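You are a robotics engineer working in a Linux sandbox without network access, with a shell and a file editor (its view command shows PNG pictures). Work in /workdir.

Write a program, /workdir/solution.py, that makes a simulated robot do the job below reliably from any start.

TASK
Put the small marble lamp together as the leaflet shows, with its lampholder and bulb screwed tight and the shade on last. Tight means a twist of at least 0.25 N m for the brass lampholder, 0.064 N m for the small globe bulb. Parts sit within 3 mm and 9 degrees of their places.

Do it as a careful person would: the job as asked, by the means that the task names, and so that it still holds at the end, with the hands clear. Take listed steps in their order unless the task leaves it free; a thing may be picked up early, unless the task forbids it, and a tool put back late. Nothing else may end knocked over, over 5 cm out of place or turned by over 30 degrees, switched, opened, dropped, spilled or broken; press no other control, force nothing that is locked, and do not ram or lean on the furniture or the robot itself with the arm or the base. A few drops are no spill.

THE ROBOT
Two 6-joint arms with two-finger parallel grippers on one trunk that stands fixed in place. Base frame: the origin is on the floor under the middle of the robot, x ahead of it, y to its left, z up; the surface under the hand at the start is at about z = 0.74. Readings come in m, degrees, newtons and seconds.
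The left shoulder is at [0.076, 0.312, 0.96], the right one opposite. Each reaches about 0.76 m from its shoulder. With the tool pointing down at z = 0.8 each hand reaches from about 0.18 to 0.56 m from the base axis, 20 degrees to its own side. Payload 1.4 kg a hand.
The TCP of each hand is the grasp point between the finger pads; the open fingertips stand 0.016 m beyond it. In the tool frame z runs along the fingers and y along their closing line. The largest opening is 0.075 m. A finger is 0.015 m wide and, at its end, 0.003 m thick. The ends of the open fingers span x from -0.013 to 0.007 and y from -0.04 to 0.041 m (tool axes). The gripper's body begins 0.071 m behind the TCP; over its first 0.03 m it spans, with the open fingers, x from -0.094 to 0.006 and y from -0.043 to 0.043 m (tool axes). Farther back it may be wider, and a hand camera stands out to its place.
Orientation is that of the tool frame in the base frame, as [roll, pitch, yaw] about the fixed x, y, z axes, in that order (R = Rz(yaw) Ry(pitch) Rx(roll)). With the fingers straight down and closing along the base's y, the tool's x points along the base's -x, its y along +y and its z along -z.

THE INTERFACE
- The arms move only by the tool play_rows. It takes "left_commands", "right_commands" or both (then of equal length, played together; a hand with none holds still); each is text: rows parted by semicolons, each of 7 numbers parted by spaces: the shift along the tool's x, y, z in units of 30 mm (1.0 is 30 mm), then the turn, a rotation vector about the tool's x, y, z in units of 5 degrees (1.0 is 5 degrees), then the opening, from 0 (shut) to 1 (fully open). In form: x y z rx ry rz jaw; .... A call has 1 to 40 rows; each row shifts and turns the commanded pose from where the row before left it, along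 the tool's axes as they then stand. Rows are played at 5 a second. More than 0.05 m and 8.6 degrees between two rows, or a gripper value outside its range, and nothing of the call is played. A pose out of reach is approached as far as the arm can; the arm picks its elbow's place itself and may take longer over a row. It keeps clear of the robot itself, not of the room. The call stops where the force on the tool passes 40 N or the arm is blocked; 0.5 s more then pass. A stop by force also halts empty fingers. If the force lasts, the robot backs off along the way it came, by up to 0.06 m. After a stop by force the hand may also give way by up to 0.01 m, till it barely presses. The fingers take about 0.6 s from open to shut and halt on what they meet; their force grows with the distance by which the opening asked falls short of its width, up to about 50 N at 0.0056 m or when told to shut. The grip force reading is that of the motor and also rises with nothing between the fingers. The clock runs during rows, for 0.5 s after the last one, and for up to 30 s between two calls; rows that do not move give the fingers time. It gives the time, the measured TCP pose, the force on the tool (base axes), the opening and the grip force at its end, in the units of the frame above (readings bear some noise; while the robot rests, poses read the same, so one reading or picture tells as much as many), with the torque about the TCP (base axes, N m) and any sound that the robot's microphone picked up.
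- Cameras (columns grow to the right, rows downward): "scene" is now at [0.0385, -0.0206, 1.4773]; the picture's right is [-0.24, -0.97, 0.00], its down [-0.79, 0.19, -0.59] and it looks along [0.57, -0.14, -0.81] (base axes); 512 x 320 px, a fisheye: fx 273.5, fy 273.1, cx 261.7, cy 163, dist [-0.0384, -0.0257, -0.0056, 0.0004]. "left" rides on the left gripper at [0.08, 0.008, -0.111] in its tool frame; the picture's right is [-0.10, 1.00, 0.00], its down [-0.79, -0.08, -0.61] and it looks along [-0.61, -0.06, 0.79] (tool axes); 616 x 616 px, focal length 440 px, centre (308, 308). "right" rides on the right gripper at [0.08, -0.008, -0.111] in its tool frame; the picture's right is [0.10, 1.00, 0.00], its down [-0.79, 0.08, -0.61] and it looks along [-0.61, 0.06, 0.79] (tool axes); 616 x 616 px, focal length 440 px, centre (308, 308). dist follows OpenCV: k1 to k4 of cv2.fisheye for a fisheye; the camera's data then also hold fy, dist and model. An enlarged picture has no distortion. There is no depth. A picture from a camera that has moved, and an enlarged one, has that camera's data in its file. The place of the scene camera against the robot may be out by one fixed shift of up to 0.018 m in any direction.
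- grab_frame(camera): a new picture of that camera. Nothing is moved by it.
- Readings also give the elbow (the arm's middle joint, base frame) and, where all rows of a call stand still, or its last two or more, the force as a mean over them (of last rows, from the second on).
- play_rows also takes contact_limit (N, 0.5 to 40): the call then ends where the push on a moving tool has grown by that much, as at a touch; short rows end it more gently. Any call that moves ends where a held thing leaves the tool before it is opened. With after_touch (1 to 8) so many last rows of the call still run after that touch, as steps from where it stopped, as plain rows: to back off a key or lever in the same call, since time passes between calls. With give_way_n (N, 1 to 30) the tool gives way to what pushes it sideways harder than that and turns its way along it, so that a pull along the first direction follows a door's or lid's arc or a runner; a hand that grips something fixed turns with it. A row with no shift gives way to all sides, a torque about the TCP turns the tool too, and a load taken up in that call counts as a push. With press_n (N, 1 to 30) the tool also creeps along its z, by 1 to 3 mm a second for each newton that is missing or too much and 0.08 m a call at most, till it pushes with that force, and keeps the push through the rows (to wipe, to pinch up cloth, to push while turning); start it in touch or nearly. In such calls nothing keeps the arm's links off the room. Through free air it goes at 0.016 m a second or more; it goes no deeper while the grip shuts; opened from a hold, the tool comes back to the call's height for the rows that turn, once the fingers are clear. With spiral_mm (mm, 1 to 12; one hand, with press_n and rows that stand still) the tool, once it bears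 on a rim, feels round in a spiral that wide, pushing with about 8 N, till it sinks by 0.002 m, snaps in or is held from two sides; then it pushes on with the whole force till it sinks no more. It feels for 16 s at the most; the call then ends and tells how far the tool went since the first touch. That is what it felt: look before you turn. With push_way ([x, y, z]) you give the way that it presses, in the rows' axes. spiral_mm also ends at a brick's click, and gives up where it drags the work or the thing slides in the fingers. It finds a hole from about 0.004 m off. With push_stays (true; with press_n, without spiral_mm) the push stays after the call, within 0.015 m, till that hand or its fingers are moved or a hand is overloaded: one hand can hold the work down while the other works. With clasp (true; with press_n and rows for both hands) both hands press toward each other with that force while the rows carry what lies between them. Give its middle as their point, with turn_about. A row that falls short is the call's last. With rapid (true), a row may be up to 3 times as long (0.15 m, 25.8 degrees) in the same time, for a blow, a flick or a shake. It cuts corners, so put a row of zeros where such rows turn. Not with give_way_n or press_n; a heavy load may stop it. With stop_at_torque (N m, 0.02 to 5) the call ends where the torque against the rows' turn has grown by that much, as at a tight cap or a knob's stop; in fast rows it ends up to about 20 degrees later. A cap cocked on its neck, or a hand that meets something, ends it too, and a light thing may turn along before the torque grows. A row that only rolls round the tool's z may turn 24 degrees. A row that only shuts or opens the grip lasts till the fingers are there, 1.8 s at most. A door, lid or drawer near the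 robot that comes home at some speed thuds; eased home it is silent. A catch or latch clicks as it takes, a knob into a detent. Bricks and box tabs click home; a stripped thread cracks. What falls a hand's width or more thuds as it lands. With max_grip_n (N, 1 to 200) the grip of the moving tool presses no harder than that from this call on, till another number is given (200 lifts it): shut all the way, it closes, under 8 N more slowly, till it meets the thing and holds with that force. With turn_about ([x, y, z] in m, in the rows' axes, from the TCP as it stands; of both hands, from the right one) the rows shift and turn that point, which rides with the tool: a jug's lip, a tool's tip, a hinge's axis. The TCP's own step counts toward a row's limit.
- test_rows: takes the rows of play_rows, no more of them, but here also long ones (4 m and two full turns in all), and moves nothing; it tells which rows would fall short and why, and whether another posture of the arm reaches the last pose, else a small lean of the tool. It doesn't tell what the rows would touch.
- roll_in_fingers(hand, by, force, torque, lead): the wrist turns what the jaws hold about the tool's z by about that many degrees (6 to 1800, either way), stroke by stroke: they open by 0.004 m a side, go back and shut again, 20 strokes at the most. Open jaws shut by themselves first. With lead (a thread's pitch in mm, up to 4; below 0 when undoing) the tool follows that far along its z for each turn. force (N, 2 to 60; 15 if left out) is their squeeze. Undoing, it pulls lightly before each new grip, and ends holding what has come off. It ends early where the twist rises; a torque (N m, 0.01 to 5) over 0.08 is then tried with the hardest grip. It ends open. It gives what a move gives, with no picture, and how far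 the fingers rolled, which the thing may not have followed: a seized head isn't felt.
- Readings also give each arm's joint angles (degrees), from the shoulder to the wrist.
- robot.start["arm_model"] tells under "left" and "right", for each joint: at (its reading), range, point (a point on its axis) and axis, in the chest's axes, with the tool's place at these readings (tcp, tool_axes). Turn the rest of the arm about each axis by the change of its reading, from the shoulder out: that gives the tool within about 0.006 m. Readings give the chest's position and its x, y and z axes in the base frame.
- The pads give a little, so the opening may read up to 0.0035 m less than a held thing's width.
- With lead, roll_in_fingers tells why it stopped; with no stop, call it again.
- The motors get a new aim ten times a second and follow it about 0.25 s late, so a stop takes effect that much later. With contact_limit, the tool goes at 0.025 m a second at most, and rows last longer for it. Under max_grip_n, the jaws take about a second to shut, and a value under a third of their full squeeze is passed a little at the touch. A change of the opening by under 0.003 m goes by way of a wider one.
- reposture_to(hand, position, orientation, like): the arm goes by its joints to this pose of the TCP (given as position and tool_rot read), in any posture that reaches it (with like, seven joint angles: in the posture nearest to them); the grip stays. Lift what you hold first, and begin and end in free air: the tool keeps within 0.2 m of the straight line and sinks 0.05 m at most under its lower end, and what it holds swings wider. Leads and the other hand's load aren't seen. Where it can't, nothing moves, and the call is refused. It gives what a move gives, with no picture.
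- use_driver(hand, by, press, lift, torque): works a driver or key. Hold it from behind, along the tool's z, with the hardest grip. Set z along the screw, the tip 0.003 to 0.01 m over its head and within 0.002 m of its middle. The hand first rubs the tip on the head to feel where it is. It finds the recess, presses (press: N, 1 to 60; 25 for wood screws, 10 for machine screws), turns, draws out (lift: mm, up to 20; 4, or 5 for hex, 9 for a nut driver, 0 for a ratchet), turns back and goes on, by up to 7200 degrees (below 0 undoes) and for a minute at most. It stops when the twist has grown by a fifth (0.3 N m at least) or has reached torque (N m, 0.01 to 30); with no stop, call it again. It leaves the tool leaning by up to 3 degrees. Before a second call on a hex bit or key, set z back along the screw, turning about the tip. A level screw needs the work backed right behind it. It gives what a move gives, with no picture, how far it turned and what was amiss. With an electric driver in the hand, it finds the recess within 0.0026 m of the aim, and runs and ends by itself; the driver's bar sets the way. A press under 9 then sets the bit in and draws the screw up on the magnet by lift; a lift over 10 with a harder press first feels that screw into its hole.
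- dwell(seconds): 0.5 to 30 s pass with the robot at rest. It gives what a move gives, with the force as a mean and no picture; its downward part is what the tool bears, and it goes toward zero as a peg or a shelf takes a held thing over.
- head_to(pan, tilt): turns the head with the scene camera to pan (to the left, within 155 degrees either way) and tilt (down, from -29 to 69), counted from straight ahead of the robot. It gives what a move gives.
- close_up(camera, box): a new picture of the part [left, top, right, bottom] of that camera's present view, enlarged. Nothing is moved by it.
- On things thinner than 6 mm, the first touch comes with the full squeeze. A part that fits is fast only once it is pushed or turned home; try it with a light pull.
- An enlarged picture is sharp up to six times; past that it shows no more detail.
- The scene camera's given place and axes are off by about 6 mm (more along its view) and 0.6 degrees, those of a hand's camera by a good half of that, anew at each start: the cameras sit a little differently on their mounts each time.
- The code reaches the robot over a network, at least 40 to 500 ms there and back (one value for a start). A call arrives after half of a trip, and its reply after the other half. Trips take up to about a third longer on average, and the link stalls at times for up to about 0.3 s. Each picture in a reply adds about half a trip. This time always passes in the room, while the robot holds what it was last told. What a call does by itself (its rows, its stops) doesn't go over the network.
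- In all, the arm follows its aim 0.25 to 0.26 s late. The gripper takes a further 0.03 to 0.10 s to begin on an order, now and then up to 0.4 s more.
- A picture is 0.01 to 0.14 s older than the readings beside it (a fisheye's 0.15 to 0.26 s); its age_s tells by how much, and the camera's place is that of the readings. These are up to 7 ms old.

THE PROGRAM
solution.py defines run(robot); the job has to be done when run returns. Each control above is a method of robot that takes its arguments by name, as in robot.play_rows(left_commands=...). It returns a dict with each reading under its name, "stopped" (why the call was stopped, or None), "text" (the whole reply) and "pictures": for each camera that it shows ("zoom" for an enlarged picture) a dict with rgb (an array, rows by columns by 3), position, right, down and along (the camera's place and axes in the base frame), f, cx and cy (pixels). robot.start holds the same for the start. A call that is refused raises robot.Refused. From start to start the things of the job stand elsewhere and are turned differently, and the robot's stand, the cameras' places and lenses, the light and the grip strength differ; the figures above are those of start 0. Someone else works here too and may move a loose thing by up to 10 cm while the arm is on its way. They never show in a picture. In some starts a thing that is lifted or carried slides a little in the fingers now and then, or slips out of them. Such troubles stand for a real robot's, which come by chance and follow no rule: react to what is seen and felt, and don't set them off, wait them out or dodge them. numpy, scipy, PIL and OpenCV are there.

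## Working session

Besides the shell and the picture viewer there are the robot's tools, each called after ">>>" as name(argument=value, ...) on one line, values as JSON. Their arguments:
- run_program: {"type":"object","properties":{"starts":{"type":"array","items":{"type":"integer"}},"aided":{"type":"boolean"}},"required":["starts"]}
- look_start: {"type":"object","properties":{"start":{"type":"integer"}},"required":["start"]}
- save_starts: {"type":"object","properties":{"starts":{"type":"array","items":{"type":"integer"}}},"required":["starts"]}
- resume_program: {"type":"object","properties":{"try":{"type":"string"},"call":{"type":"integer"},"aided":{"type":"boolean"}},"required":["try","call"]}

Start 0 reads:
time: 0.0
left_position: [0.2455, 0.4799, 0.9656]
left_tool_rot: [179.2, 0.0, -179.8]
left_ft_force: [-0.2, 0.4, -0.2]
left_torque: [0.01, -0.01, 0.01]
left_opening: 0.075
left_finger_force: 0.0
left_joint angles: [-37.8, 3.9, 0.0, 103.8, 71.8, 90.6, -37.6]
left_elbow: [0.0929, 0.3236, 1.2243]
right_position: [0.2752, -0.4425, 0.9672]
right_tool_rot: [-179.3, 0.1, -180.0]
right_ft_force: [-0.6, -0.5, -0.1]
right_torque: [0.04, -0.02, 0.01]
right_opening: 0.0751
right_finger_force: 0.0
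right_joint angles: [-28.5, 4.8, 0.0, 102.5, 72.3, 90.6, -28.4]
right_elbow: [0.0972, -0.3217, 1.2213]
chest position: [-0.0002, 0.0, 0.9599]
chest axes: [[1.0, 0.0, 0.0], [0.0, 1.0, 0.0], [0.0, 0.0, 1.0]]
head pan, tilt: [-13.7, 54.2]
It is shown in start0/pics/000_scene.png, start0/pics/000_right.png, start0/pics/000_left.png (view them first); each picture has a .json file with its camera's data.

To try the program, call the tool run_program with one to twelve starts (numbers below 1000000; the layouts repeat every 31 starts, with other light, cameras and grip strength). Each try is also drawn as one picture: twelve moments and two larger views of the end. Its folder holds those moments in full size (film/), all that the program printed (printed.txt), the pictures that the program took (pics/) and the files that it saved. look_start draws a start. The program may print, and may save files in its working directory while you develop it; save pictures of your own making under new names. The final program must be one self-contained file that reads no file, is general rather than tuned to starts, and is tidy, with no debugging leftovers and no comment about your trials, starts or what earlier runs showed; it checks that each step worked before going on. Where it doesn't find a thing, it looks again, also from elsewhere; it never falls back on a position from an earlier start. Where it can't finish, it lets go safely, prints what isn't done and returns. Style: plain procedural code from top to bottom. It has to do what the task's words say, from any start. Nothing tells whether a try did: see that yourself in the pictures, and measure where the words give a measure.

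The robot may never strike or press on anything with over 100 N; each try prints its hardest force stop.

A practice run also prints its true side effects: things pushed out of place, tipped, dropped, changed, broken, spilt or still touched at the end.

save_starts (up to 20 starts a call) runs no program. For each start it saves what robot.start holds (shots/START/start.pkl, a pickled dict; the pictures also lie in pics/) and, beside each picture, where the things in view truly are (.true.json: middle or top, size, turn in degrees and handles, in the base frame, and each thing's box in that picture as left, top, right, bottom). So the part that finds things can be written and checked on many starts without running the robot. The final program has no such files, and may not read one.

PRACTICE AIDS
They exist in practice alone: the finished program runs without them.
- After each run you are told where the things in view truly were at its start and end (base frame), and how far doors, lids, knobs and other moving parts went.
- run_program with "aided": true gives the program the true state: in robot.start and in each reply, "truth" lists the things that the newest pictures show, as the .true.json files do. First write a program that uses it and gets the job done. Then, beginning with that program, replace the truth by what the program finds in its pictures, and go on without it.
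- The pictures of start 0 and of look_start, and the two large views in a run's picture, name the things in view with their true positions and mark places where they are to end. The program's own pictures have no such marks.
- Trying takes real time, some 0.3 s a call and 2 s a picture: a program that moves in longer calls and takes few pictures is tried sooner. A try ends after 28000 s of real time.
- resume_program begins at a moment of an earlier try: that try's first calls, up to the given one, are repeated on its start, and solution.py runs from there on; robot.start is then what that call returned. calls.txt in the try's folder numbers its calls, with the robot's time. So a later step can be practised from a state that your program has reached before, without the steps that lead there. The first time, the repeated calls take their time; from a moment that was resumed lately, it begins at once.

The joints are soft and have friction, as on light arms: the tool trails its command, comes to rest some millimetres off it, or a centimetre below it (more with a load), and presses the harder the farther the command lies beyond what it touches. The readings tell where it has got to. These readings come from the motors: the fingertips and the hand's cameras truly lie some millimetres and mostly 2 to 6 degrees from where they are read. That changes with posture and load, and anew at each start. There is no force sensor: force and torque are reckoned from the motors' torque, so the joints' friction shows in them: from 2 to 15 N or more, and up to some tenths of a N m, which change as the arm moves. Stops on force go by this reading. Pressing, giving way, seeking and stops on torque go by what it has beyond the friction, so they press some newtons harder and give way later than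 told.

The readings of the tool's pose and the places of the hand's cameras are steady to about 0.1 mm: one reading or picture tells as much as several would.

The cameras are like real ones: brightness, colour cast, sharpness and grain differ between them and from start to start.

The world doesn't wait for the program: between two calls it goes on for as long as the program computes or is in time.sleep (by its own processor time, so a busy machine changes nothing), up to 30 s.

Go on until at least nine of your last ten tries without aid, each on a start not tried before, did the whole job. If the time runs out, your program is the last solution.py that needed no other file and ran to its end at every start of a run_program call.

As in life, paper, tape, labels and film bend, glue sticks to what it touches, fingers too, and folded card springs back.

```bash
cd /workdir; ls -laR . | head -50; cat start0/pics/*.json; nproc; free -g; python3 -c "import cv2, scipy, numpy; print(cv2.__version__, scipy.__version__, numpy.__version__)"; pip list 2>/dev/null
```

```text
.:
total 16
drwxr-xr-x  4 agent agent 4096 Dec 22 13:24 .
drwxr-xr-x 22 root  root  4096 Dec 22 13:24 ..
drwxr-xr-x  2 agent agent 4096 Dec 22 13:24 pics
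drwxr-xr-x  3 agent agent 4096 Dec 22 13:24 start0

./pics:
total 8
drwxr-xr-x 2 agent agent 4096 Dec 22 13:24 .
drwxr-xr-x 4 agent agent 4096 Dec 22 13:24 ..

./start0:
total 12
drwxr-xr-x 3 agent agent 4096 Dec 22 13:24 .
drwxr-xr-x 4 agent agent 4096 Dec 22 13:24 ..
drwxr-xr-x 2 agent agent 4096 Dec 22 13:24 pics

./start0/pics:
total 1056
drwxr-xr-x 2 agent agent   4096 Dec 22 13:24 .
drwxr-xr-x 3 agent agent   4096 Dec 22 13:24 ..
-rw-r--r-- 1 agent agent    198 Jan  1  1970 000_left.json
-rw-r--r-- 1 agent agent 427171 Jan  1  1970 000_left.png
-rw-r--r-- 1 agent agent    197 Jan  1  1970 000_right.json
-rw-r--r-- 1 agent agent 398023 Jan  1  1970 000_right.png
-rw-r--r-- 1 agent agent    278 Jan  1  1970 000_scene.json
-rw-r--r-- 1 agent agent 226852 Jan  1  1970 000_scene.png
{"position": [0.165, 0.4862, 1.0759], "right": [0.0945, 0.9955, 0.0143], "down": [0.7874, -0.0836, 0.6107], "along": [0.6091, -0.0464, -0.7918], "f": 440.3, "cx": 308.0, "cy": 308.0, "age_s": 0.131}{"position": [0.1944, -0.449, 1.078], "right": [-0.0963, 0.9952, -0.0116], "down": [0.7864, 0.0832, 0.612], "along": [0.6102, 0.0499, -0.7908], "f": 440.3, "cx": 308.0, "cy": 308.0, "age_s": 0.128}{"position": [0.0385, -0.0206, 1.4773], "right": [-0.2372, -0.9715, 0.0], "down": [-0.7877, 0.1923, -0.5853], "along": [0.5686, -0.1388, -0.8108], "f": 273.5, "cx": 261.7, "cy": 163.0, "fy": 273.1, "dist": [-0.0384, -0.0257, -0.0056, 0.0004], "model": "fisheye", "age_s": 0.214}2
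               total        used        free      shared  buff/cache   available
Mem:               3           0           3           0           0           3
Swap:              0           0           0
4.12.0 1.16.1 2.3.5
```

View /workdir/start0/pics/000_scene.png

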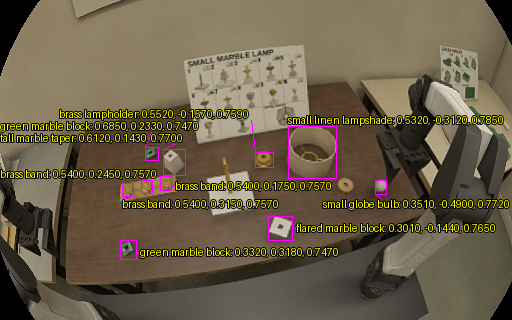

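View /workdir/start0/pics/000_right.png

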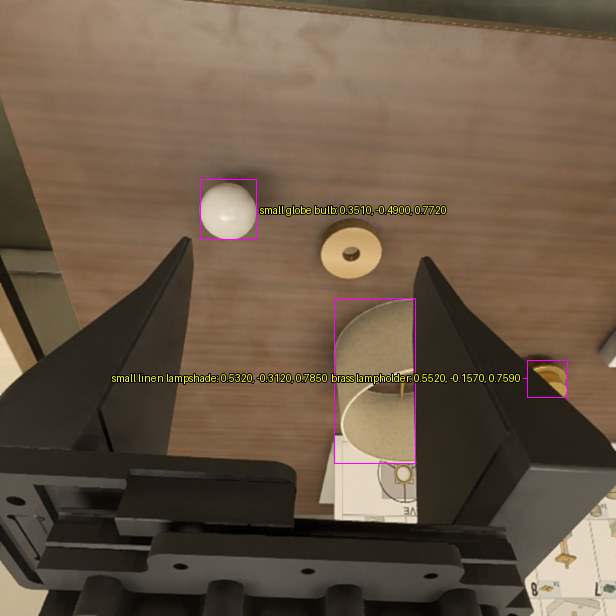

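View /workdir/start0/pics/000_left.png

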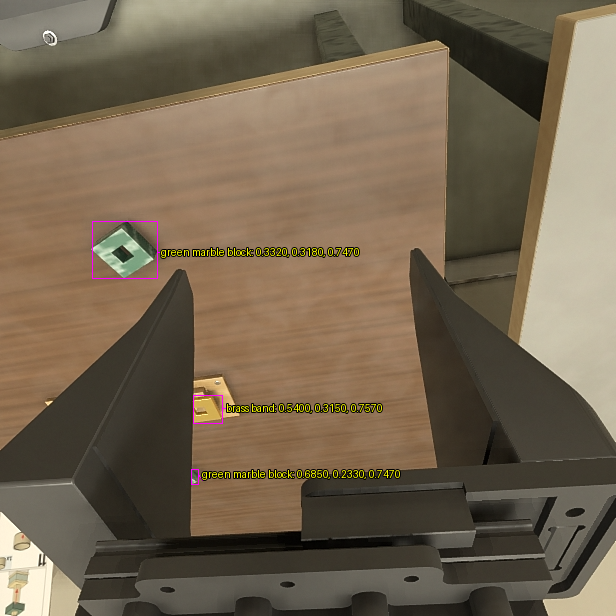

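>>> save_starts(starts=[0,1,2,3,4,5,6,7,8,9,10,11,12,13,14,15])

```text
shots/0: start.pkl, pics/000_scene.true.json, pics/000_right.true.json, pics/000_left.true.json
shots/1: start.pkl, pics/000_scene.true.json, pics/000_right.true.json, pics/000_left.true.json
shots/2: start.pkl, pics/000_scene.true.json, pics/000_right.true.json, pics/000_left.true.json
shots/3: start.pkl, pics/000_scene.true.json, pics/000_right.true.json, pics/000_left.true.json
shots/4: start.pkl, pics/000_scene.true.json, pics/000_right.true.json, pics/000_left.true.json
shots/5: start.pkl, pics/000_scene.true.json, pics/000_right.true.json, pics/000_left.true.json
shots/6: start.pkl, pics/000_scene.true.json, pics/000_right.true.json, pics/000_left.true.json
shots/7: start.pkl, pics/000_scene.true.json, pics/000_right.true.json, pics/000_left.true.json
shots/8: start.pkl, pics/000_scene.true.json, pics/000_right.true.json, pics/000_left.true.json
shots/9: start.pkl, pics/000_scene.true.json, pics/000_right.true.json, pics/000_left.true.json
shots/10: start.pkl, pics/000_scene.true.json, pics/000_right.true.json, pics/000_left.true.json
shots/11: start.pkl, pics/000_scene.true.json, pics/000_right.true.json, pics/000_left.true.json
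shots/12: start.pkl, pics/000_scene.true.json, pics/000_right.true.json, pics/000_left.true.json
shots/13: start.pkl, pics/000_scene.true.json, pics/000_right.true.json, pics/000_left.true.json
shots/14: start.pkl, pics/000_scene.true.json, pics/000_right.true.json, pics/000_left.true.json
shots/15: start.pkl, pics/000_scene.true.json, pics/000_right.true.json, pics/000_left.true.json
```

```bash
cd /workdir; cat > solution.py <<'EOF'
import numpy as np, pickle
def run(robot):
    s=robot.start
    print({k:v for k,v in s.items() if k!='pictures'})
    for box in ([175,35,320,150],[180,40,250,100],[240,40,310,100],[185,85,255,145],[245,80,315,140],[110,135,200,210],[195,145,285,220],[275,115,365,200],[255,205,305,250]):
        r=robot.close_up(camera='scene',box=box)
        print({k:v for k,v in r.items() if k!='pictures'})
        print({k:(v if k!='rgb' else v.shape) for k,v in r['pictures']['zoom'].items()})
EOF
```

```text
(no output)
```

>>> run_program(starts=[0], aided=true)

```text
start 0: the program ran to its end; ended at 4 s after 9 calls; force stops 0; side effects: none; picture: runs/002_start0/film.png
truly, at the start (base frame, m): tall marble taper middle [0.612, 0.143, 0.77], turned 130.0 degrees; brass band middle [0.54, 0.315, 0.757], turned -90.0 degrees; brass band middle [0.54, 0.245, 0.757], turned -90.0 degrees; brass band middle [0.54, 0.175, 0.757], turned -90.0 degrees; green marble block middle [0.685, 0.233, 0.747], turned 110.0 degrees; green marble block middle [0.332, 0.318, 0.747], turned -158.0 degrees; flared marble block middle [0.301, -0.144, 0.765], turned -124.0 degrees; small linen lampshade middle [0.532, -0.312, 0.785], turned -80.0 degrees; brass lampholder middle [0.552, -0.157, 0.759], turned 78.0 degrees; small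 globe bulb middle [0.351, -0.49, 0.772], turned 176.0 degrees
truly, at the end (base frame, m): tall marble taper middle [0.612, 0.143, 0.77], turned 130.0 degrees; brass band middle [0.54, 0.315, 0.757], turned -90.0 degrees; brass band middle [0.54, 0.245, 0.757], turned -90.0 degrees; brass band middle [0.54, 0.175, 0.757], turned -90.0 degrees; green marble block middle [0.685, 0.233, 0.747], turned 110.0 degrees; green marble block middle [0.332, 0.318, 0.747], turned -158.0 degrees; flared marble block middle [0.301, -0.144, 0.765], turned -124.0 degrees; small linen lampshade middle [0.532, -0.312, 0.785], turned -80.0 degrees; brass lampholder middle [0.552, -0.157, 0.759], turned 78.0 degrees; small globe bulb middle [0.351, -0.49, 0.772], turned 176.0 degrees
 'size': [0.15, 0.15, 0.09], 'yaw': -80.0, 'tilt': 0, 'foot_top_z': [0.74, 0.83]}, {'name': 'brass lampholder', 'centre': [0.552, -0.157, 0.759], 'size': [0.056, 0.056, 0.038], 'yaw': 78.0, 'tilt': 0, 'foot_top_z': [0.74, 0.778]}, {'name': 'small globe bulb', 'centre': [0.351, -0.49, 0.772], 'size': [0.04, 0.04, 0.064], 'yaw': 176.0, 'tilt': 0, 'foot_top_z': [0.74, 0.804]}]}
{'position': array([ 0.0385, -0.0206,  1.4773]), 'right': array([-0.2372, -0.9715,  0.    ]), 'down': array([-0.7877,  0.1923, -0.5853]), 'along': array([ 0.5686, -0.1388, -0.8108]), 'f': 1438.7, 'cx': -70.0, 'cy': 287.4, 'age_s': 0.219, 'rgb': (512, 512, 3)}
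{'stopped': None, 'text': '6.98 times; it has an f, cx and cy of its own', '6.98 times; it has an f, cx and cy of its own': '', 'truth': [{'name': 'tall marble taper', 'centre': [0.612, 0.143, 0.77], 'size': [0.052, 0.052, 0.06], 'yaw': 130.0, 'tilt': 0, 'foot_top_z': [0.74, 0.8]}, {'name': 'brass band', 'centre': [0.54, 0.315, 0.757], 'size': [0.038, 0.038, 0.005], 'yaw': -90.0, 'tilt': 0, 'foot_top_z': [0.755, 0.76]}, {'name': 'brass band', 'centre': [0.54, 0.245, 0.757], 'size': [0.038, 0.038, 0.005], 'yaw': -90.0, 'tilt': 0, 'foot_top_z': [0.755, 0.76]}, {'name': 'brass band', 'centre': [0.54, 0.175, 0.757], 'size': [0.038, 0.038, 0.005], 'yaw': -90.0, 'tilt': 0, 'foot_top_z': [0.755, 0.76]}, {'name': 'green marble block', 'centre': [0.685, 0.233, 0.747], 'size': [0.036, 0.036, 0.014], 'yaw': 110.0, 'tilt': 0, 'foot_top_z': [0.74, 0.754]}, {'name': 'green marble block', 'centre': [0.332, 0.318, 0.747], 'size': [0.036, 0.036, 0.014], 'yaw': -158.0, 'tilt': 0, 'foot_top_z': [0.74, 0.754]}, {'name': 'flared marble block', 'centre': [0.301, -0.144, 0.765], 'size': [0.05, 0.05, 0.05], 'yaw': -124.0, 'tilt': 0, 'foot_top_z': [0.74, 0.79]}, {'name': 'small linen lampshade', 'centre': [0.532, -0.312, 0.785], 'size': [0.15, 0.15, 0.09], 'yaw': -80.0, 'tilt': 0, 'foot_top_z': [0.74, 0.83]}, {'name': 'brass lampholder', 'centre': [0.552, -0.157, 0.759], 'size': [0.056, 0.056, 0.038], 'yaw': 78.0, 'tilt': 0, 'foot_top_z': [0.74, 0.778]}, {'name': 'small globe bulb', 'centre': [0.351, -0.49, 0.772], 'size': [0.04, 0.04, 0.064], 'yaw': 176.0, 'tilt': 0, 'foot_top_z': [0.74, 0.804]}]}
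{'position': array([ 0.0385, -0.0206,  1.4773]), 'right': array([-0.2372, -0.9715,  0.    ]), 'down': array([-0.7877,  0.1923, -0.5853]), 'along': array([ 0.5686, -0.1388, -0.8108]), 'f': 1910.0, 'cx': 121.2, 'cy': -211.8, 'age_s': 0.236, 'rgb': (512, 512, 3)}
```

```bash
cd /workdir; ls -R runs | head -60; head -c 6000 runs/002_start0/printed.txt; echo; cat shots/0/pics/000_scene.true.json; ls shots/0/pics
```

```text
runs:
002_start0

runs/002_start0:
calls.txt
film
film.png
pics
printed.txt
solution.py

runs/002_start0/film:
00_0s.png
01_0s.png
02_0s.png
03_0s.png
04_0s.png
05_0s.png
06_4s.png
07_4s.png
08_4s.png
09_4s.png
10_4s.png
11_4s.png

runs/002_start0/pics:
000_left.json
000_left.png
000_right.json
000_right.png
000_scene.json
000_scene.png
001_zoom.json
001_zoom.png
002_zoom.json
002_zoom.png
003_zoom.json
003_zoom.png
004_zoom.json
004_zoom.png
005_zoom.json
005_zoom.png
006_zoom.json
006_zoom.png
007_zoom.json
007_zoom.png
008_zoom.json
008_zoom.png
009_zoom.json
009_zoom.png
{'stopped': None, 'text': 'time: 0.0\nleft_position: [0.2455, 0.4799, 0.9656]\nleft_tool_rot: [179.2, 0.0, -179.8]\nleft_ft_force: [-0.2, 0.4, -0.2]\nleft_torque: [0.01, -0.01, 0.01]\nleft_opening: 0.075\nleft_finger_force: 0.0\nleft_joint angles: [-37.8, 3.9, 0.0, 103.8, 71.8, 90.6, -37.6]\nleft_elbow: [0.0929, 0.3236, 1.2243]\nright_position: [0.2752, -0.4425, 0.9672]\nright_tool_rot: [-179.3, 0.1, -180.0]\nright_ft_force: [-0.6, -0.5, -0.1]\nright_torque: [0.04, -0.02, 0.01]\nright_opening: 0.0751\nright_finger_force: 0.0\nright_joint angles: [-28.5, 4.8, 0.0, 102.5, 72.3, 90.6, -28.4]\nright_elbow: [0.0972, -0.3217, 1.2213]\nchest position: [-0.0002, 0.0, 0.9599]\nchest axes: [[1.0, 0.0, 0.0], [0.0, 1.0, 0.0], [0.0, 0.0, 1.0]]\nhead pan, tilt: [-13.7, 54.2]', 'time': 0.0, 'left_position':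 [0.2455, 0.4799, 0.9656], 'left_tool_rot': [179.2, 0.0, -179.8], 'left_ft_force': [-0.2, 0.4, -0.2], 'left_torque': [0.01, -0.01, 0.01], 'left_opening': 0.075, 'left_finger_force': 0.0, 'left_joint angles': [-37.8, 3.9, 0.0, 103.8, 71.8, 90.6, -37.6], 'left_elbow': [0.0929, 0.3236, 1.2243], 'right_position': [0.2752, -0.4425, 0.9672], 'right_tool_rot': [-179.3, 0.1, -180.0], 'right_ft_force': [-0.6, -0.5, -0.1], 'right_torque': [0.04, -0.02, 0.01], 'right_opening': 0.0751, 'right_finger_force': 0.0, 'right_joint angles': [-28.5, 4.8, 0.0, 102.5, 72.3, 90.6, -28.4], 'right_elbow': [0.0972, -0.3217, 1.2213], 'chest position': [-0.0002, 0.0, 0.9599], 'chest axes': [[1.0, 0.0, 0.0], [0.0, 1.0, 0.0], [0.0, 0.0, 1.0]], 'head pan, tilt': [-13.7, 54.2], 'truth': [{'name': 'tall marble taper', 'centre': [0.612, 0.143, 0.77], 'size': [0.052, 0.052, 0.06], 'yaw': 130.0, 'tilt': 0, 'foot_top_z': [0.74, 0.8]}, {'name': 'brass band', 'centre': [0.54, 0.315, 0.757], 'size': [0.038, 0.038, 0.005], 'yaw': -90.0, 'tilt': 0, 'foot_top_z': [0.755, 0.76]}, {'name': 'brass band', 'centre': [0.54, 0.245, 0.757], 'size': [0.038, 0.038, 0.005], 'yaw': -90.0, 'tilt': 0, 'foot_top_z': [0.755, 0.76]}, {'name': 'brass band', 'centre': [0.54, 0.175, 0.757], 'size': [0.038, 0.038, 0.005], 'yaw': -90.0, 'tilt': 0, 'foot_top_z': [0.755, 0.76]}, {'name': 'green marble block', 'centre': [0.685, 0.233, 0.747], 'size': [0.036, 0.036, 0.014], 'yaw': 110.0, 'tilt': 0, 'foot_top_z': [0.74, 0.754]}, {'name': 'green marble block', 'centre': [0.332, 0.318, 0.747], 'size': [0.036, 0.036, 0.014], 'yaw': -158.0, 'tilt': 0, 'foot_top_z': [0.74, 0.754]}, {'name': 'flared marble block', 'centre': [0.301, -0.144, 0.765], 'size': [0.05, 0.05, 0.05], 'yaw': -124.0, 'tilt': 0, 'foot_top_z': [0.74, 0.79]}, {'name': 'small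 linen lampshade', 'centre': [0.532, -0.312, 0.785], 'size': [0.15, 0.15, 0.09], 'yaw': -80.0, 'tilt': 0, 'foot_top_z': [0.74, 0.83]}, {'name': 'brass lampholder', 'centre': [0.552, -0.157, 0.759], 'size': [0.056, 0.056, 0.038], 'yaw': 78.0, 'tilt': 0, 'foot_top_z': [0.74, 0.778]}, {'name': 'small globe bulb', 'centre': [0.351, -0.49, 0.772], 'size': [0.04, 0.04, 0.064], 'yaw': 176.0, 'tilt': 0, 'foot_top_z': [0.74, 0.804]}], 'arm_model': {'left': {'at': [-37.76, 3.92, 0.0, 103.77, 71.79, 90.62, -37.57], 'range': [[-148.0, 173.0], [-88.0, 118.0], [0.0, 0.0], [2.0, 175.0], [-88.0, 88.0], [2.0, 178.0], [-118.0, 118.0]], 'point': [[0.06, 0.3, -0.0409], [0.0758, 0.3122, 0.0], [0.0758, 0.3122, 0.0], [0.0901, 0.3233, 0.2634], [0.289, 0.4774, 0.2461], [0.3208, 0.502, 0.1724], [0.2896, 0.4783, 0.1368]], 'axis': [[0.0, 0.0, -1.0], [-0.6124, 0.7905, 0.0], [0.0, 0.0, 0.0], [-0.6124, 0.7905, 0.0], [-0.6124, 0.7905, 0.0], [0.7905, 0.6124, 0.0089], [-0.0004, -0.014, 0.9999]], 'slides': [False, False, False, False, False, False, False], 'tcp': [0.2456, 0.48, 0.0058], 'tool_axes': [[-1.0, -0.0034, -0.0005], [-0.0034, 0.9999, 0.014], [0.0004, 0.014, -0.9999]]}, 'right': {'at': [-28.48, 4.78, 0.0, 102.52, 72.27, 90.56, -28.43], 'range': [[-148.0, 173.0], [-88.0, 118.0], [0.0, 0.0], [2.0, 175.0], [-88.0, 88.0], [2.0, 178.0], [-118.0, 118.0]], 'point': [[0.06, -0.3, -0.0409], [0.0776, -0.3095, 0.0], [0.0776, -0.3095, 0.0], [0.0969, -0.32, 0.2631], [0.3182, -0.44, 0.2475], [0.3534, -0.4592, 0.1738], [0.3188, -0.4408, 0.1382]], 'axis': [[0.0, 0.0, 1.0], [0.4768, 0.879, 0.0], [0.0, 0.0, 0.0], [0.4768, 0.879, 0.0], [0.4768, 0.879, 0.0], [-0.879, 0.4768, -0.0075], [0.0019, -0.0122, -0.9999]], 'slides': [False, False, False, False, False, False, False], 'tcp': [0.275, -0.4423, 0.0071], 'tool_axes':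 [[-1.0, 0.0008, -0.0019], [0.0008, 0.9999, -0.0122], [0.0019, -0.0122, -0.9999]]}}}
{'stopped': None, 'text': '3.11 times; it has an f, cx and cy of its own', '3.11 times; it has an f, cx and cy of its own': '', 'truth': [{'name': 'tall marble taper', 'centre': [0.612, 0.143, 0.77], 'size': [0.052, 0.052, 0.06], 'yaw': 130.0, 'tilt': 0, 'foot_top_z': [0.74, 0.8]}, {'name': 'brass band', 'centre': [0.54, 0.315, 0.757], 'size': [0.038, 0.038, 0.005], 'yaw': -90.0, 'tilt': 0, 'foot_top_z': [0.755, 0.76]}, {'name': 'brass band', 'centre': [0.54, 0.245, 0.757], 'size': [0.038, 0.038, 0.005], 'yaw': -90.0, 'tilt': 0, 'foot_top_z': [0.755, 0.76]}, {'name': 'brass band', 'centre': [0.54, 0.175, 0.757], 'size': [0.038, 0.038, 0.005], 'yaw': -90.0, 'tilt': 0, 'foot_top_z': [0.755, 0.76]}, {'name': 'green marble block', 'centre': [0.685, 0.233, 0.747], 'size': [0.036, 0.036, 0.014], 'yaw': 110.0, 'tilt': 0, 'foot_top_z': [0.74, 0.754]}, {'name': 'green marble block', 'centre': [0.332, 0.318, 0.747], 'size': [0.036, 0.036, 0.014], 'yaw': -158.0, 'tilt': 0, 'foot_top_z': [0.74, 0.754]}, {'name': 'flared marble block', 'centre': [0.301, -0.144, 0.765], 'size': [0.05, 0.05, 0.05], 'yaw': -124.0, 'tilt': 0, 'foot_top_z': [0.74, 0.79]}, {'name': 'small linen lampshade', 'centre': [0.532, -0.312, 0.785], 'size': [0.15, 0.15, 0.09], 'yaw': -80.0, 'tilt': 0, 'foot_top_z': [0.74, 0.83]}, {'name': 'brass lampholder', 'centre': [0.552, -0.157, 0.759], 'size': [0.056, 0.056, 0.038], 'yaw': 78.0, 'tilt': 0, 'foot_top_z': [0.74, 0.778]}, {'name': 'small globe bulb', 'centre': [0.351, -0.49, 0
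{"time_s": 0.0, "things": [{"name": "tall marble taper", "centre": [0.612, 0.143, 0.77], "size": [0.052, 0.052, 0.06], "yaw": 130.0, "tilt": 0, "foot_top_z": [0.74, 0.8], "box": [163, 149, 185, 175]}, {"name": "brass band", "centre": [0.54, 0.315, 0.757], "size": [0.038, 0.038, 0.005], "yaw": -90.0, "tilt": 0, "foot_top_z": [0.755, 0.76], "box": [122, 183, 133, 196]}, {"name": "brass band", "centre": [0.54, 0.245, 0.757], "size": [0.038, 0.038, 0.005], "yaw": -90.0, "tilt": 0, "foot_top_z": [0.755, 0.76], "box": [141, 180, 152, 193]}, {"name": "brass band", "centre": [0.54, 0.175, 0.757], "size": [0.038, 0.038, 0.005], "yaw": -90.0, "tilt": 0, "foot_top_z": [0.755, 0.76], "box": [160, 176, 171, 190]}, {"name": "green marble block", "centre": [0.685, 0.233, 0.747], "size": [0.036, 0.036, 0.014], "yaw": 110.0, "tilt": 0, "foot_top_z": [0.74, 0.754], "box": [145, 147, 158, 160]}, {"name": "green marble block", "centre": [0.332, 0.318, 0.747], "size": [0.036, 0.036, 0.014], "yaw": -158.0, "tilt": 0, "foot_top_z": [0.74, 0.754], "box": [120, 240, 136, 259]}, {"name": "flared marble block", "centre": [0.301, -0.144, 0.765], "size": [0.05, 0.05, 0.05], "yaw": -124.0, "tilt": 0, "foot_top_z": [0.74, 0.79], "box": [268, 216, 292, 240]}, {"name": "small linen lampshade", "centre": [0.532, -0.312, 0.785], "size": [0.15, 0.15, 0.09], "yaw": -80.0, "tilt": 0, "foot_top_z": [0.74, 0.83], "box": [288, 126, 336, 178]}, {"name": "brass lampholder", "centre": [0.552, -0.157, 0.759], "size": [0.056, 0.056, 0.038], "yaw": 78.0, "tilt": 0, "foot_top_z": [0.74, 0.778], "box": [255, 152, 273, 167]}, {"name": "small globe bulb", "centre": [0.351, -0.49, 0.772], "size": [0.04, 0.04, 0.064], "yaw": 176.0, "tilt": 0, "foot_top_z": [0.74, 0.804], "box": [375, 180, 386, 194]}]}000_left.json
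000_left.png
000_left.true.json
000_right.json
000_right.png
000_right.true.json
000_scene.json
000_scene.png
000_scene.true.json
```

View /workdir/runs/002_start0/film.png

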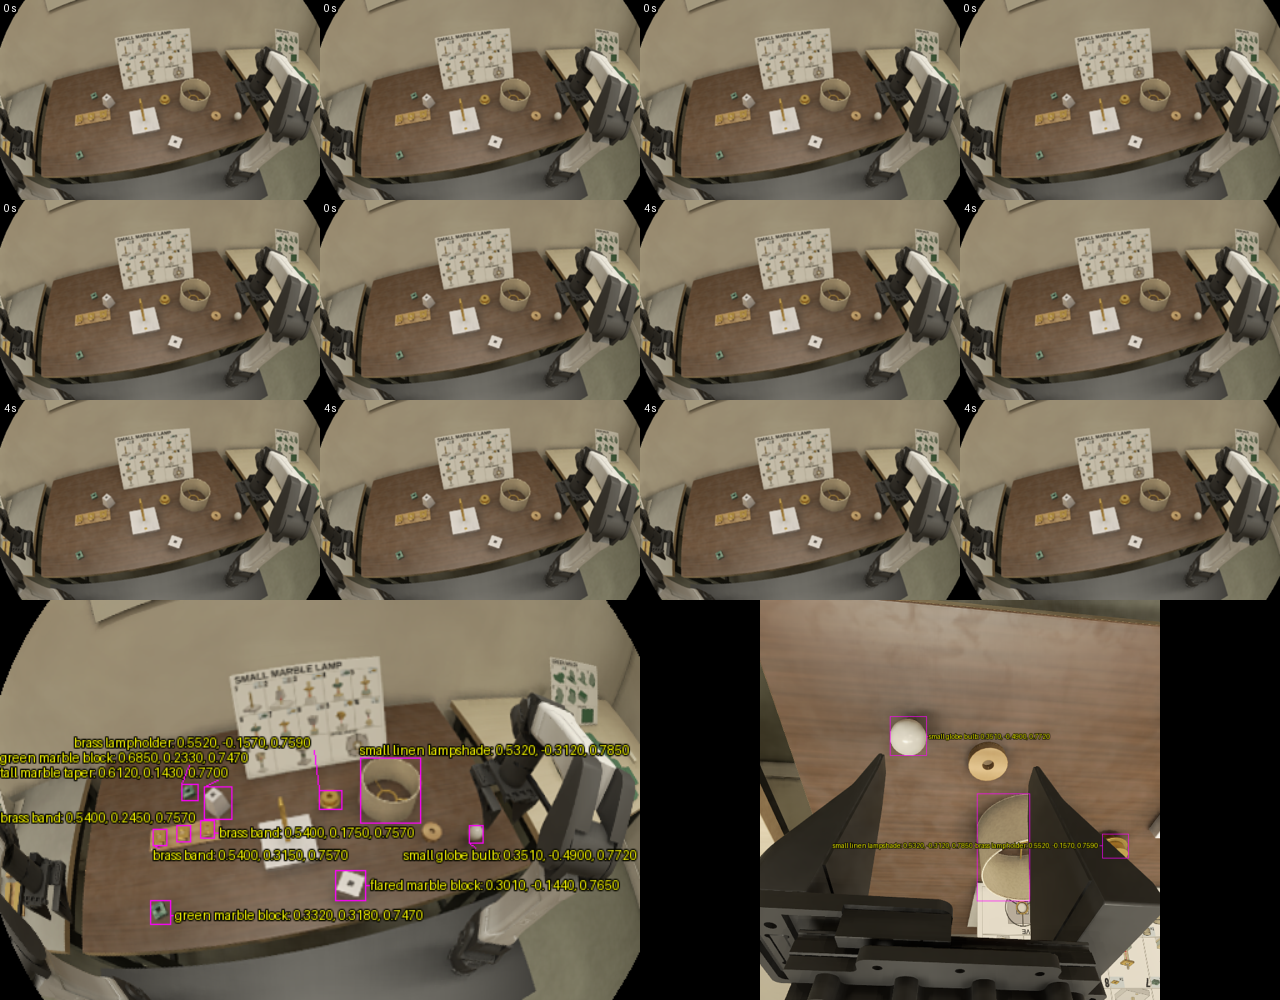

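```bash
cd /workdir; mkdir -p tools v; cat > tools/mont.py <<'EOF'
import sys, cv2, numpy as np
def mont(files, out, cols=2, size=None, label=True):
    ims=[]
    for f in files:
        im=cv2.imread(f) if isinstance(f,str) else f
        if size: 
            s=size/max(im.shape[:2]); im=cv2.resize(im,None,fx=s,fy=s,interpolation=cv2.INTER_AREA if s<1 else cv2.INTER_CUBIC)
        im=im.copy()
        if label and isinstance(f,str): cv2.putText(im,'/'.join(f.split('/')[-3::2]),(3,12),0,0.4,(0,255,255),1)
        ims.append(im)
    h=max(i.shape[0] for i in ims); w=max(i.shape[1] for i in ims)
    rows=(len(ims)+cols-1)//cols
    M=np.zeros((rows*h,cols*w,3),np.uint8)
    for k,i in enumerate(ims):
        M[(k//cols)*h:(k//cols)*h+i.shape[0],(k%cols)*w:(k%cols)*w+i.shape[1]]=i
    cv2.imwrite(out,M)
if __name__=='__main__':
    mont(sys.argv[4:],sys.argv[1],int(sys.argv[2]),int(sys.argv[3]) or None)
EOF
python3 tools/mont.py v/a.png 2 700 runs/002_start0/pics/00[2-5]_zoom.png; python3 tools/mont.py v/b.png 2 0 runs/002_start0/pics/00[6-9]_zoom.png
```

```text
(no output)
```

View /workdir/v/a.png

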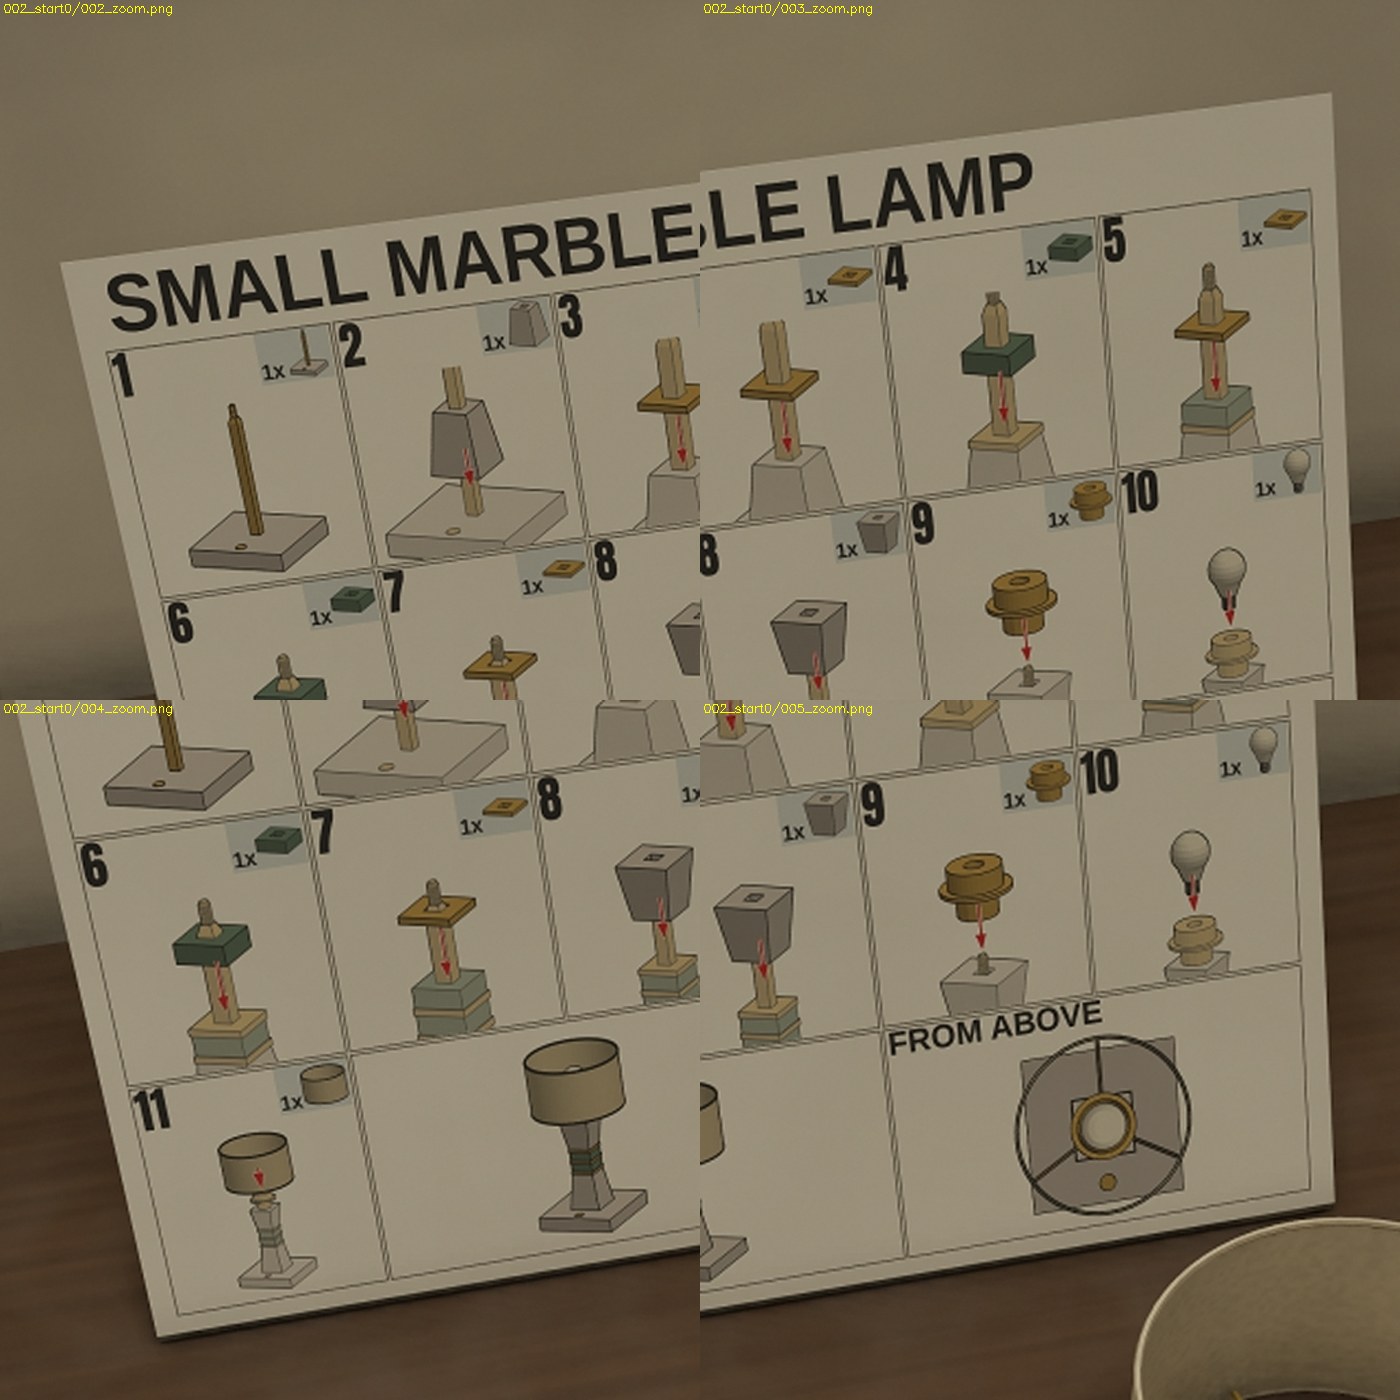

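View /workdir/v/b.png

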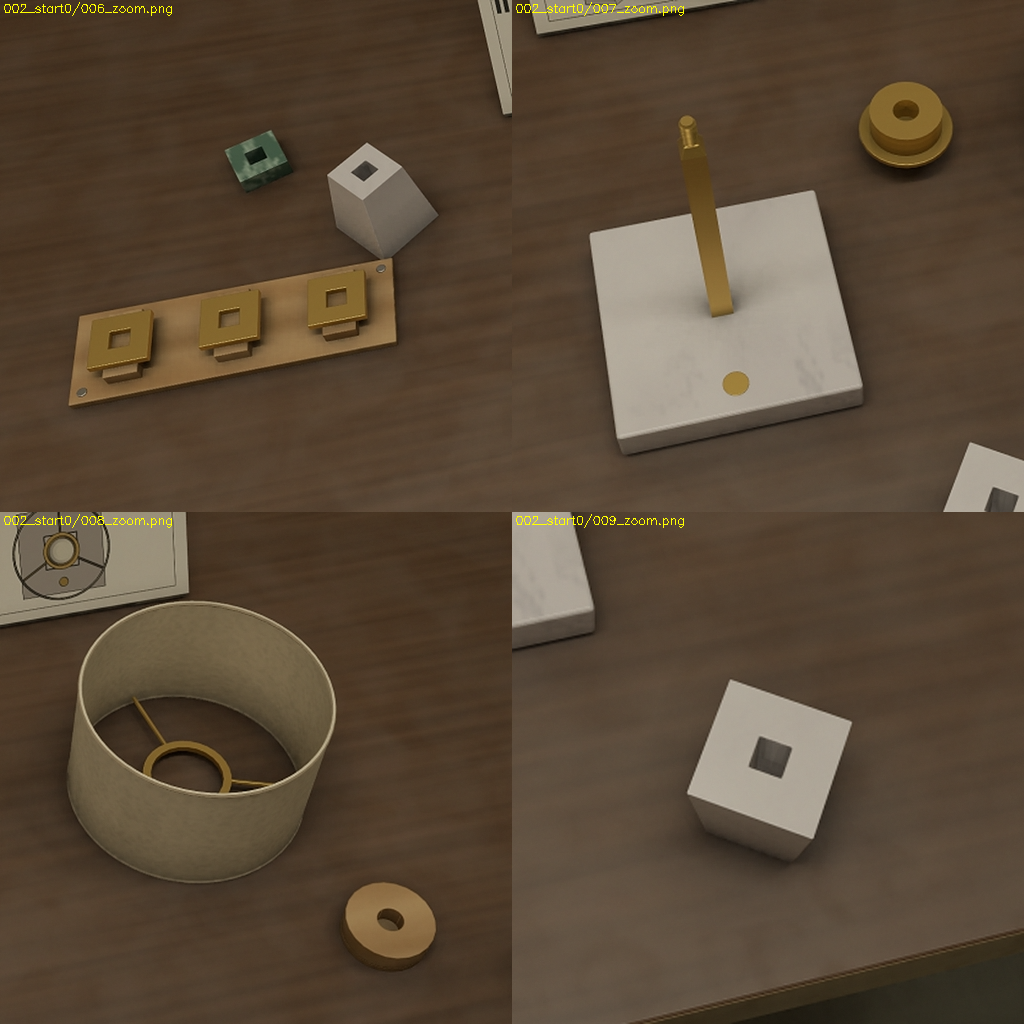

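```bash
cd /workdir; python3 tools/mont.py v/a.png 3 0 shots/{1,2,3,4,5,6,7,8,9,10,11,12,13,14,15}/pics/000_scene.png
python3 - <<'EOF'
import json,pickle
for s in range(16):
    d=pickle.load(open(f'/workdir/shots/{s}/start.pkl','rb'))
    th={}
    for c in ('scene','left','right'):
        for t in json.load(open(f'/workdir/shots/{s}/pics/000_{c}.true.json'))['things']:
            th[(t['name'],tuple(t['centre']))]=t
    print(s,d['head pan, tilt'],d['left_position'],d['right_position'],d['chest position'])
    print('   ',' | '.join(f"{k[0].split()[0][:3]+k[0].split()[-1][:5]} {k[1][0]:.2f},{k[1][1]:.2f},{k[1][2]:.3f} {t['yaw']:.0f}"+(f" T{t['tilt']}" if t['tilt'] else '') for k,t in th.items()))
EOF
```

```text
0 [-13.7, 54.2] [0.2455, 0.4799, 0.9656] [0.2752, -0.4425, 0.9672] [-0.0002, 0.0, 0.9599]
    taltaper 0.61,0.14,0.770 130 | braband 0.54,0.32,0.757 -90 | braband 0.54,0.24,0.757 -90 | braband 0.54,0.17,0.757 -90 | greblock 0.69,0.23,0.747 110 | greblock 0.33,0.32,0.747 -158 | flablock 0.30,-0.14,0.765 -124 | smalamps 0.53,-0.31,0.785 -80 | bralamph 0.55,-0.16,0.759 78 | smabulb 0.35,-0.49,0.772 176
1 [19.9, 47.3] [0.3176, 0.2361, 1.0111] [0.2698, -0.0457, 0.9675] [0.0001, -0.0001, 0.96]
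    taltaper 0.42,0.47,0.770 144 | braband 0.49,0.36,0.757 -90 | braband 0.49,0.29,0.757 -90 | braband 0.49,0.23,0.757 -90 | greblock 0.25,0.09,0.747 93 | greblock 0.61,0.28,0.747 -12 | flablock 0.26,-0.00,0.765 99 | smalamps 0.61,-0.25,0.785 98 | bralamph 0.24,-0.24,0.759 -146 | smabulb 0.32,-0.09,0.772 22 | marfoot 0.41,0.02,0.835 -90
2 [-18.9, 68.8] [0.2133, 0.5125, 0.9919] [0.2959, -0.4045, 0.9957] [0.0001, 0.0002, 0.96]
    taltaper 0.48,0.14,0.770 177 | braband 0.44,0.41,0.757 -90 | braband 0.44,0.34,0.757 -90 | braband 0.44,0.28,0.757 -90 | greblock 0.35,0.28,0.747 -68 | greblock 0.59,0.43,0.747 -107 | flablock 0.28,-0.11,0.765 -50 | smalamps 0.50,-0.32,0.785 -65 | bralamph 0.40,-0.10,0.759 101 | smabulb 0.23,-0.23,0.772 150
3 [-25.6, 48.8] [0.3006, 0.1443, 0.9973] [0.3057, -0.1305, 0.9665] [-0.0001, -0.0001, 0.9599]
    taltaper 0.47,0.38,0.770 87 | braband 0.49,0.27,0.757 -90 | braband 0.49,0.20,0.757 -90 | braband 0.49,0.12,0.757 -90 | greblock 0.53,0.00,0.747 178 | greblock 0.32,0.28,0.747 -22 | flablock 0.28,-0.10,0.765 40 | smalamps 0.47,-0.34,0.785 -112 | bralamph 0.27,-0.37,0.759 21 | smabulb 0.25,-0.45,0.772 62 | marfoot 0.41,-0.08,0.835 -90 | lealeafl 0.70,-0.17,0.873 -90
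4 [-23.9, 68.8] [0.2623, 0.0747, 1.0089] [0.3024, -0.1395, 0.9665] [0.0001, 0.0001, 0.96]
    taltaper 0.35,0.06,0.770 69 | braband 0.44,0.27,0.757 -90 | braband 0.44,0.20,0.757 -90 | braband 0.44,0.12,0.757 -90 | greblock 0.33,0.24,0.747 -40 | greblock 0.30,0.17,0.747 -29 | flablock 0.28,-0.31,0.765 -69 | smalamps 0.43,-0.28,0.785 -32 | bralamph 0.26,-0.22,0.759 64 | smabulb 0.53,-0.46,0.772 -118 | marfoot 0.35,-0.08,0.835 -90 | lealeafl 0.67,0.02,0.873 -87
5 [9.2, 47.9] [0.3091, 0.2446, 0.9669] [0.2733, 0.0029, 0.966] [0.0, 0.0001, 0.96]
    taltaper 0.35,0.37,0.770 157 | braband 0.49,0.27,0.757 -90 | braband 0.49,0.20,0.757 -90 | braband 0.49,0.12,0.757 -90 | greblock 0.31,0.24,0.747 -43 | greblock 0.39,0.21,0.747 82 | flablock 0.33,0.10,0.765 -38 | smalamps 0.47,-0.25,0.785 -90 | bralamph 0.26,-0.05,0.759 175 | marfoot 0.41,-0.08,0.835 -90
6 [22.9, 68.8] [0.2968, 0.4074, 0.9648] [0.2811, -0.1803, 1.0207] [0.0, -0.0001, 0.9598]
    taltaper 0.31,0.08,0.770 -75 | braband 0.49,0.21,0.757 -90 | braband 0.49,0.14,0.757 -90 | braband 0.49,0.07,0.757 -90 | greblock 0.24,-0.13,0.747 -14 | greblock 0.35,0.30,0.747 -91 | flablock 0.28,-0.30,0.765 -1 | smalamps 0.53,-0.43,0.785 -56 | bralamph 0.47,-0.25,0.759 -109 | smabulb 0.36,-0.38,0.772 -104 | marfoot 0.41,-0.13,0.835 -90
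7 [-5.1, 53.2] [0.3486, 0.2975, 0.9661] [0.2716, -0.0168, 0.9666] [-0.0, 0.0001, 0.96]
    taltaper 0.35,0.37,0.770 23 | braband 0.54,0.36,0.757 -90 | braband 0.54,0.29,0.757 -90 | braband 0.54,0.23,0.757 -90 | greblock 0.40,0.21,0.747 102 | greblock 0.45,0.35,0.747 168 | flablock 0.33,0.17,0.765 -46 | smalamps 0.48,-0.22,0.785 93 | bralamph 0.33,-0.05,0.759 -4 | smabulb 0.31,-0.17,0.772 -56 | marfoot 0.46,0.02,0.835 -90
8 [-17.6, 42.1] [0.316, 0.1054, 0.9668] [0.3154, -0.1091, 0.9928] [-0.0001, 0.0001, 0.96]
    taltaper 0.33,0.05,0.770 -63 | braband 0.54,0.32,0.757 -90 | braband 0.54,0.17,0.757 -90 | greblock 0.45,0.12,0.747 -141 | greblock 0.32,0.16,0.747 4 | flablock 0.49,-0.16,0.765 68 | smalamps 0.47,-0.32,0.785 40 | bralamph 0.31,-0.20,0.759 89 | marfoot 0.46,-0.03,0.835 -90
9 [7.7, 55.8] [0.3132, 0.2374, 0.9664] [0.268, -0.0511, 0.9663] [0.0001, -0.0001, 0.96]
    taltaper 0.34,0.12,0.770 -117 | braband 0.54,0.32,0.757 -90 | braband 0.54,0.24,0.757 -90 | braband 0.54,0.17,0.757 -90 | greblock 0.46,0.27,0.747 -163 | greblock 0.40,0.40,0.747 -165 | flablock 0.34,0.03,0.765 6 | smalamps 0.59,-0.35,0.785 -151 | bralamph 0.32,-0.07,0.759 -84 | smabulb 0.34,-0.29,0.772 -163 | marfoot 0.46,-0.03,0.835 -90
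10 [9.2, 46.6] [0.3267, 0.2202, 0.9666] [0.2716, -0.0341, 0.9672] [-0.0001, 0.0001, 0.9598]
    taltaper 0.26,0.31,0.770 -133 | braband 0.49,0.32,0.757 -90 | braband 0.49,0.24,0.757 -90 | braband 0.49,0.17,0.757 -90 | greblock 0.39,0.22,0.747 -102 | greblock 0.28,0.23,0.747 97 | flablock 0.27,0.02,0.765 124 | smalamps 0.57,-0.39,0.785 -165 | bralamph 0.33,-0.19,0.759 41 | smabulb 0.26,-0.10,0.772 48 | marfoot 0.41,-0.03,0.835 -90
11 [-9.1, 68.8] [0.2942, 0.1532, 0.9669] [0.299, -0.1494, 1.0016] [0.0001, -0.0, 0.9599]
    taltaper 0.28,-0.01,0.770 -151 | braband 0.49,0.27,0.757 -90 | braband 0.49,0.20,0.757 -90 | braband 0.49,0.12,0.757 -90 | greblock 0.52,0.01,0.747 -166 | greblock 0.25,0.14,0.747 159 | flablock 0.36,0.06,0.765 -8 | smalamps 0.53,-0.50,0.785 91 | bralamph 0.26,-0.22,0.759 -101 | smabulb 0.50,-0.21,0.772 -25 | marfoot 0.41,-0.08,0.835 -90
12 [-16.5, 68.8] [0.2852, 0.1717, 1.0044] [0.2808, -0.4349, 1.0084] [-0.0002, -0.0001, 0.9601]
    taltaper 0.26,0.08,0.770 -83 | braband 0.49,0.27,0.757 -90 | braband 0.49,0.20,0.757 -90 | braband 0.49,0.12,0.757 -90 | greblock 0.35,0.35,0.747 -151 | greblock 0.28,-0.01,0.747 -143 | flablock 0.59,-0.05,0.765 -91 | smalamps 0.50,-0.42,0.785 44 | bralamph 0.56,-0.15,0.759 -43 | smabulb 0.36,-0.34,0.772 99 | marfoot 0.41,-0.08,0.835 -90
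13 [-21.5, 45.3] [0.2528, 0.4745, 1.0227] [0.2698, -0.4504, 0.989] [-0.0, -0.0001, 0.9599]
    taltaper 0.61,-0.01,0.770 -150 | braband 0.54,0.32,0.757 -90 | braband 0.54,0.24,0.757 -90 | braband 0.54,0.17,0.757 -90 | greblock 0.28,0.16,0.747 -2 | greblock 0.36,0.35,0.747 179 | flablock 0.41,-0.27,0.765 -94 | smalamps 0.55,-0.30,0.785 -86 | bralamph 0.31,0.05,0.759 -127 | smabulb 0.56,-0.17,0.772 69
14 [-13.5, 68.8] [0.3032, 0.1397, 0.9897] [0.3159, -0.1084, 0.9665] [-0.0001, -0.0001, 0.9599]
    taltaper 0.36,0.01,0.770 121 | braband 0.44,0.21,0.757 -90 | braband 0.44,0.14,0.757 -90 | braband 0.44,0.07,0.757 -90 | greblock 0.39,0.32,0.747 -39 | greblock 0.27,0.12,0.747 88 | flablock 0.47,-0.08,0.765 58 | smalamps 0.29,-0.34,0.785 -107 | bralamph 0.21,-0.18,0.759 132 | smabulb 0.47,-0.47,0.772 138 | marfoot 0.35,-0.13,0.835 -90 | lealeafl 0.66,0.01,0.873 -81
15 [-14.2, 68.8] [0.3138, 0.2408, 0.967] [0.272, -0.0015, 0.9653] [0.0002, -0.0002, 0.9601]
    taltaper 0.39,0.46,0.770 -42 | braband 0.44,0.32,0.757 -90 | braband 0.44,0.24,0.757 -90 | braband 0.44,0.17,0.757 -90 | greblock 0.31,0.23,0.747 -160 | greblock 0.51,0.06,0.747 -115 | flablock 0.22,-0.03,0.765 107 | smalamps 0.46,-0.43,0.785 100 | bralamph 0.21,-0.22,0.759 4 | smabulb 0.39,-0.16,0.772 179 | marfoot 0.35,-0.03,0.835 -90 | lealeafl 0.68,-0.08,0.873 -83
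```

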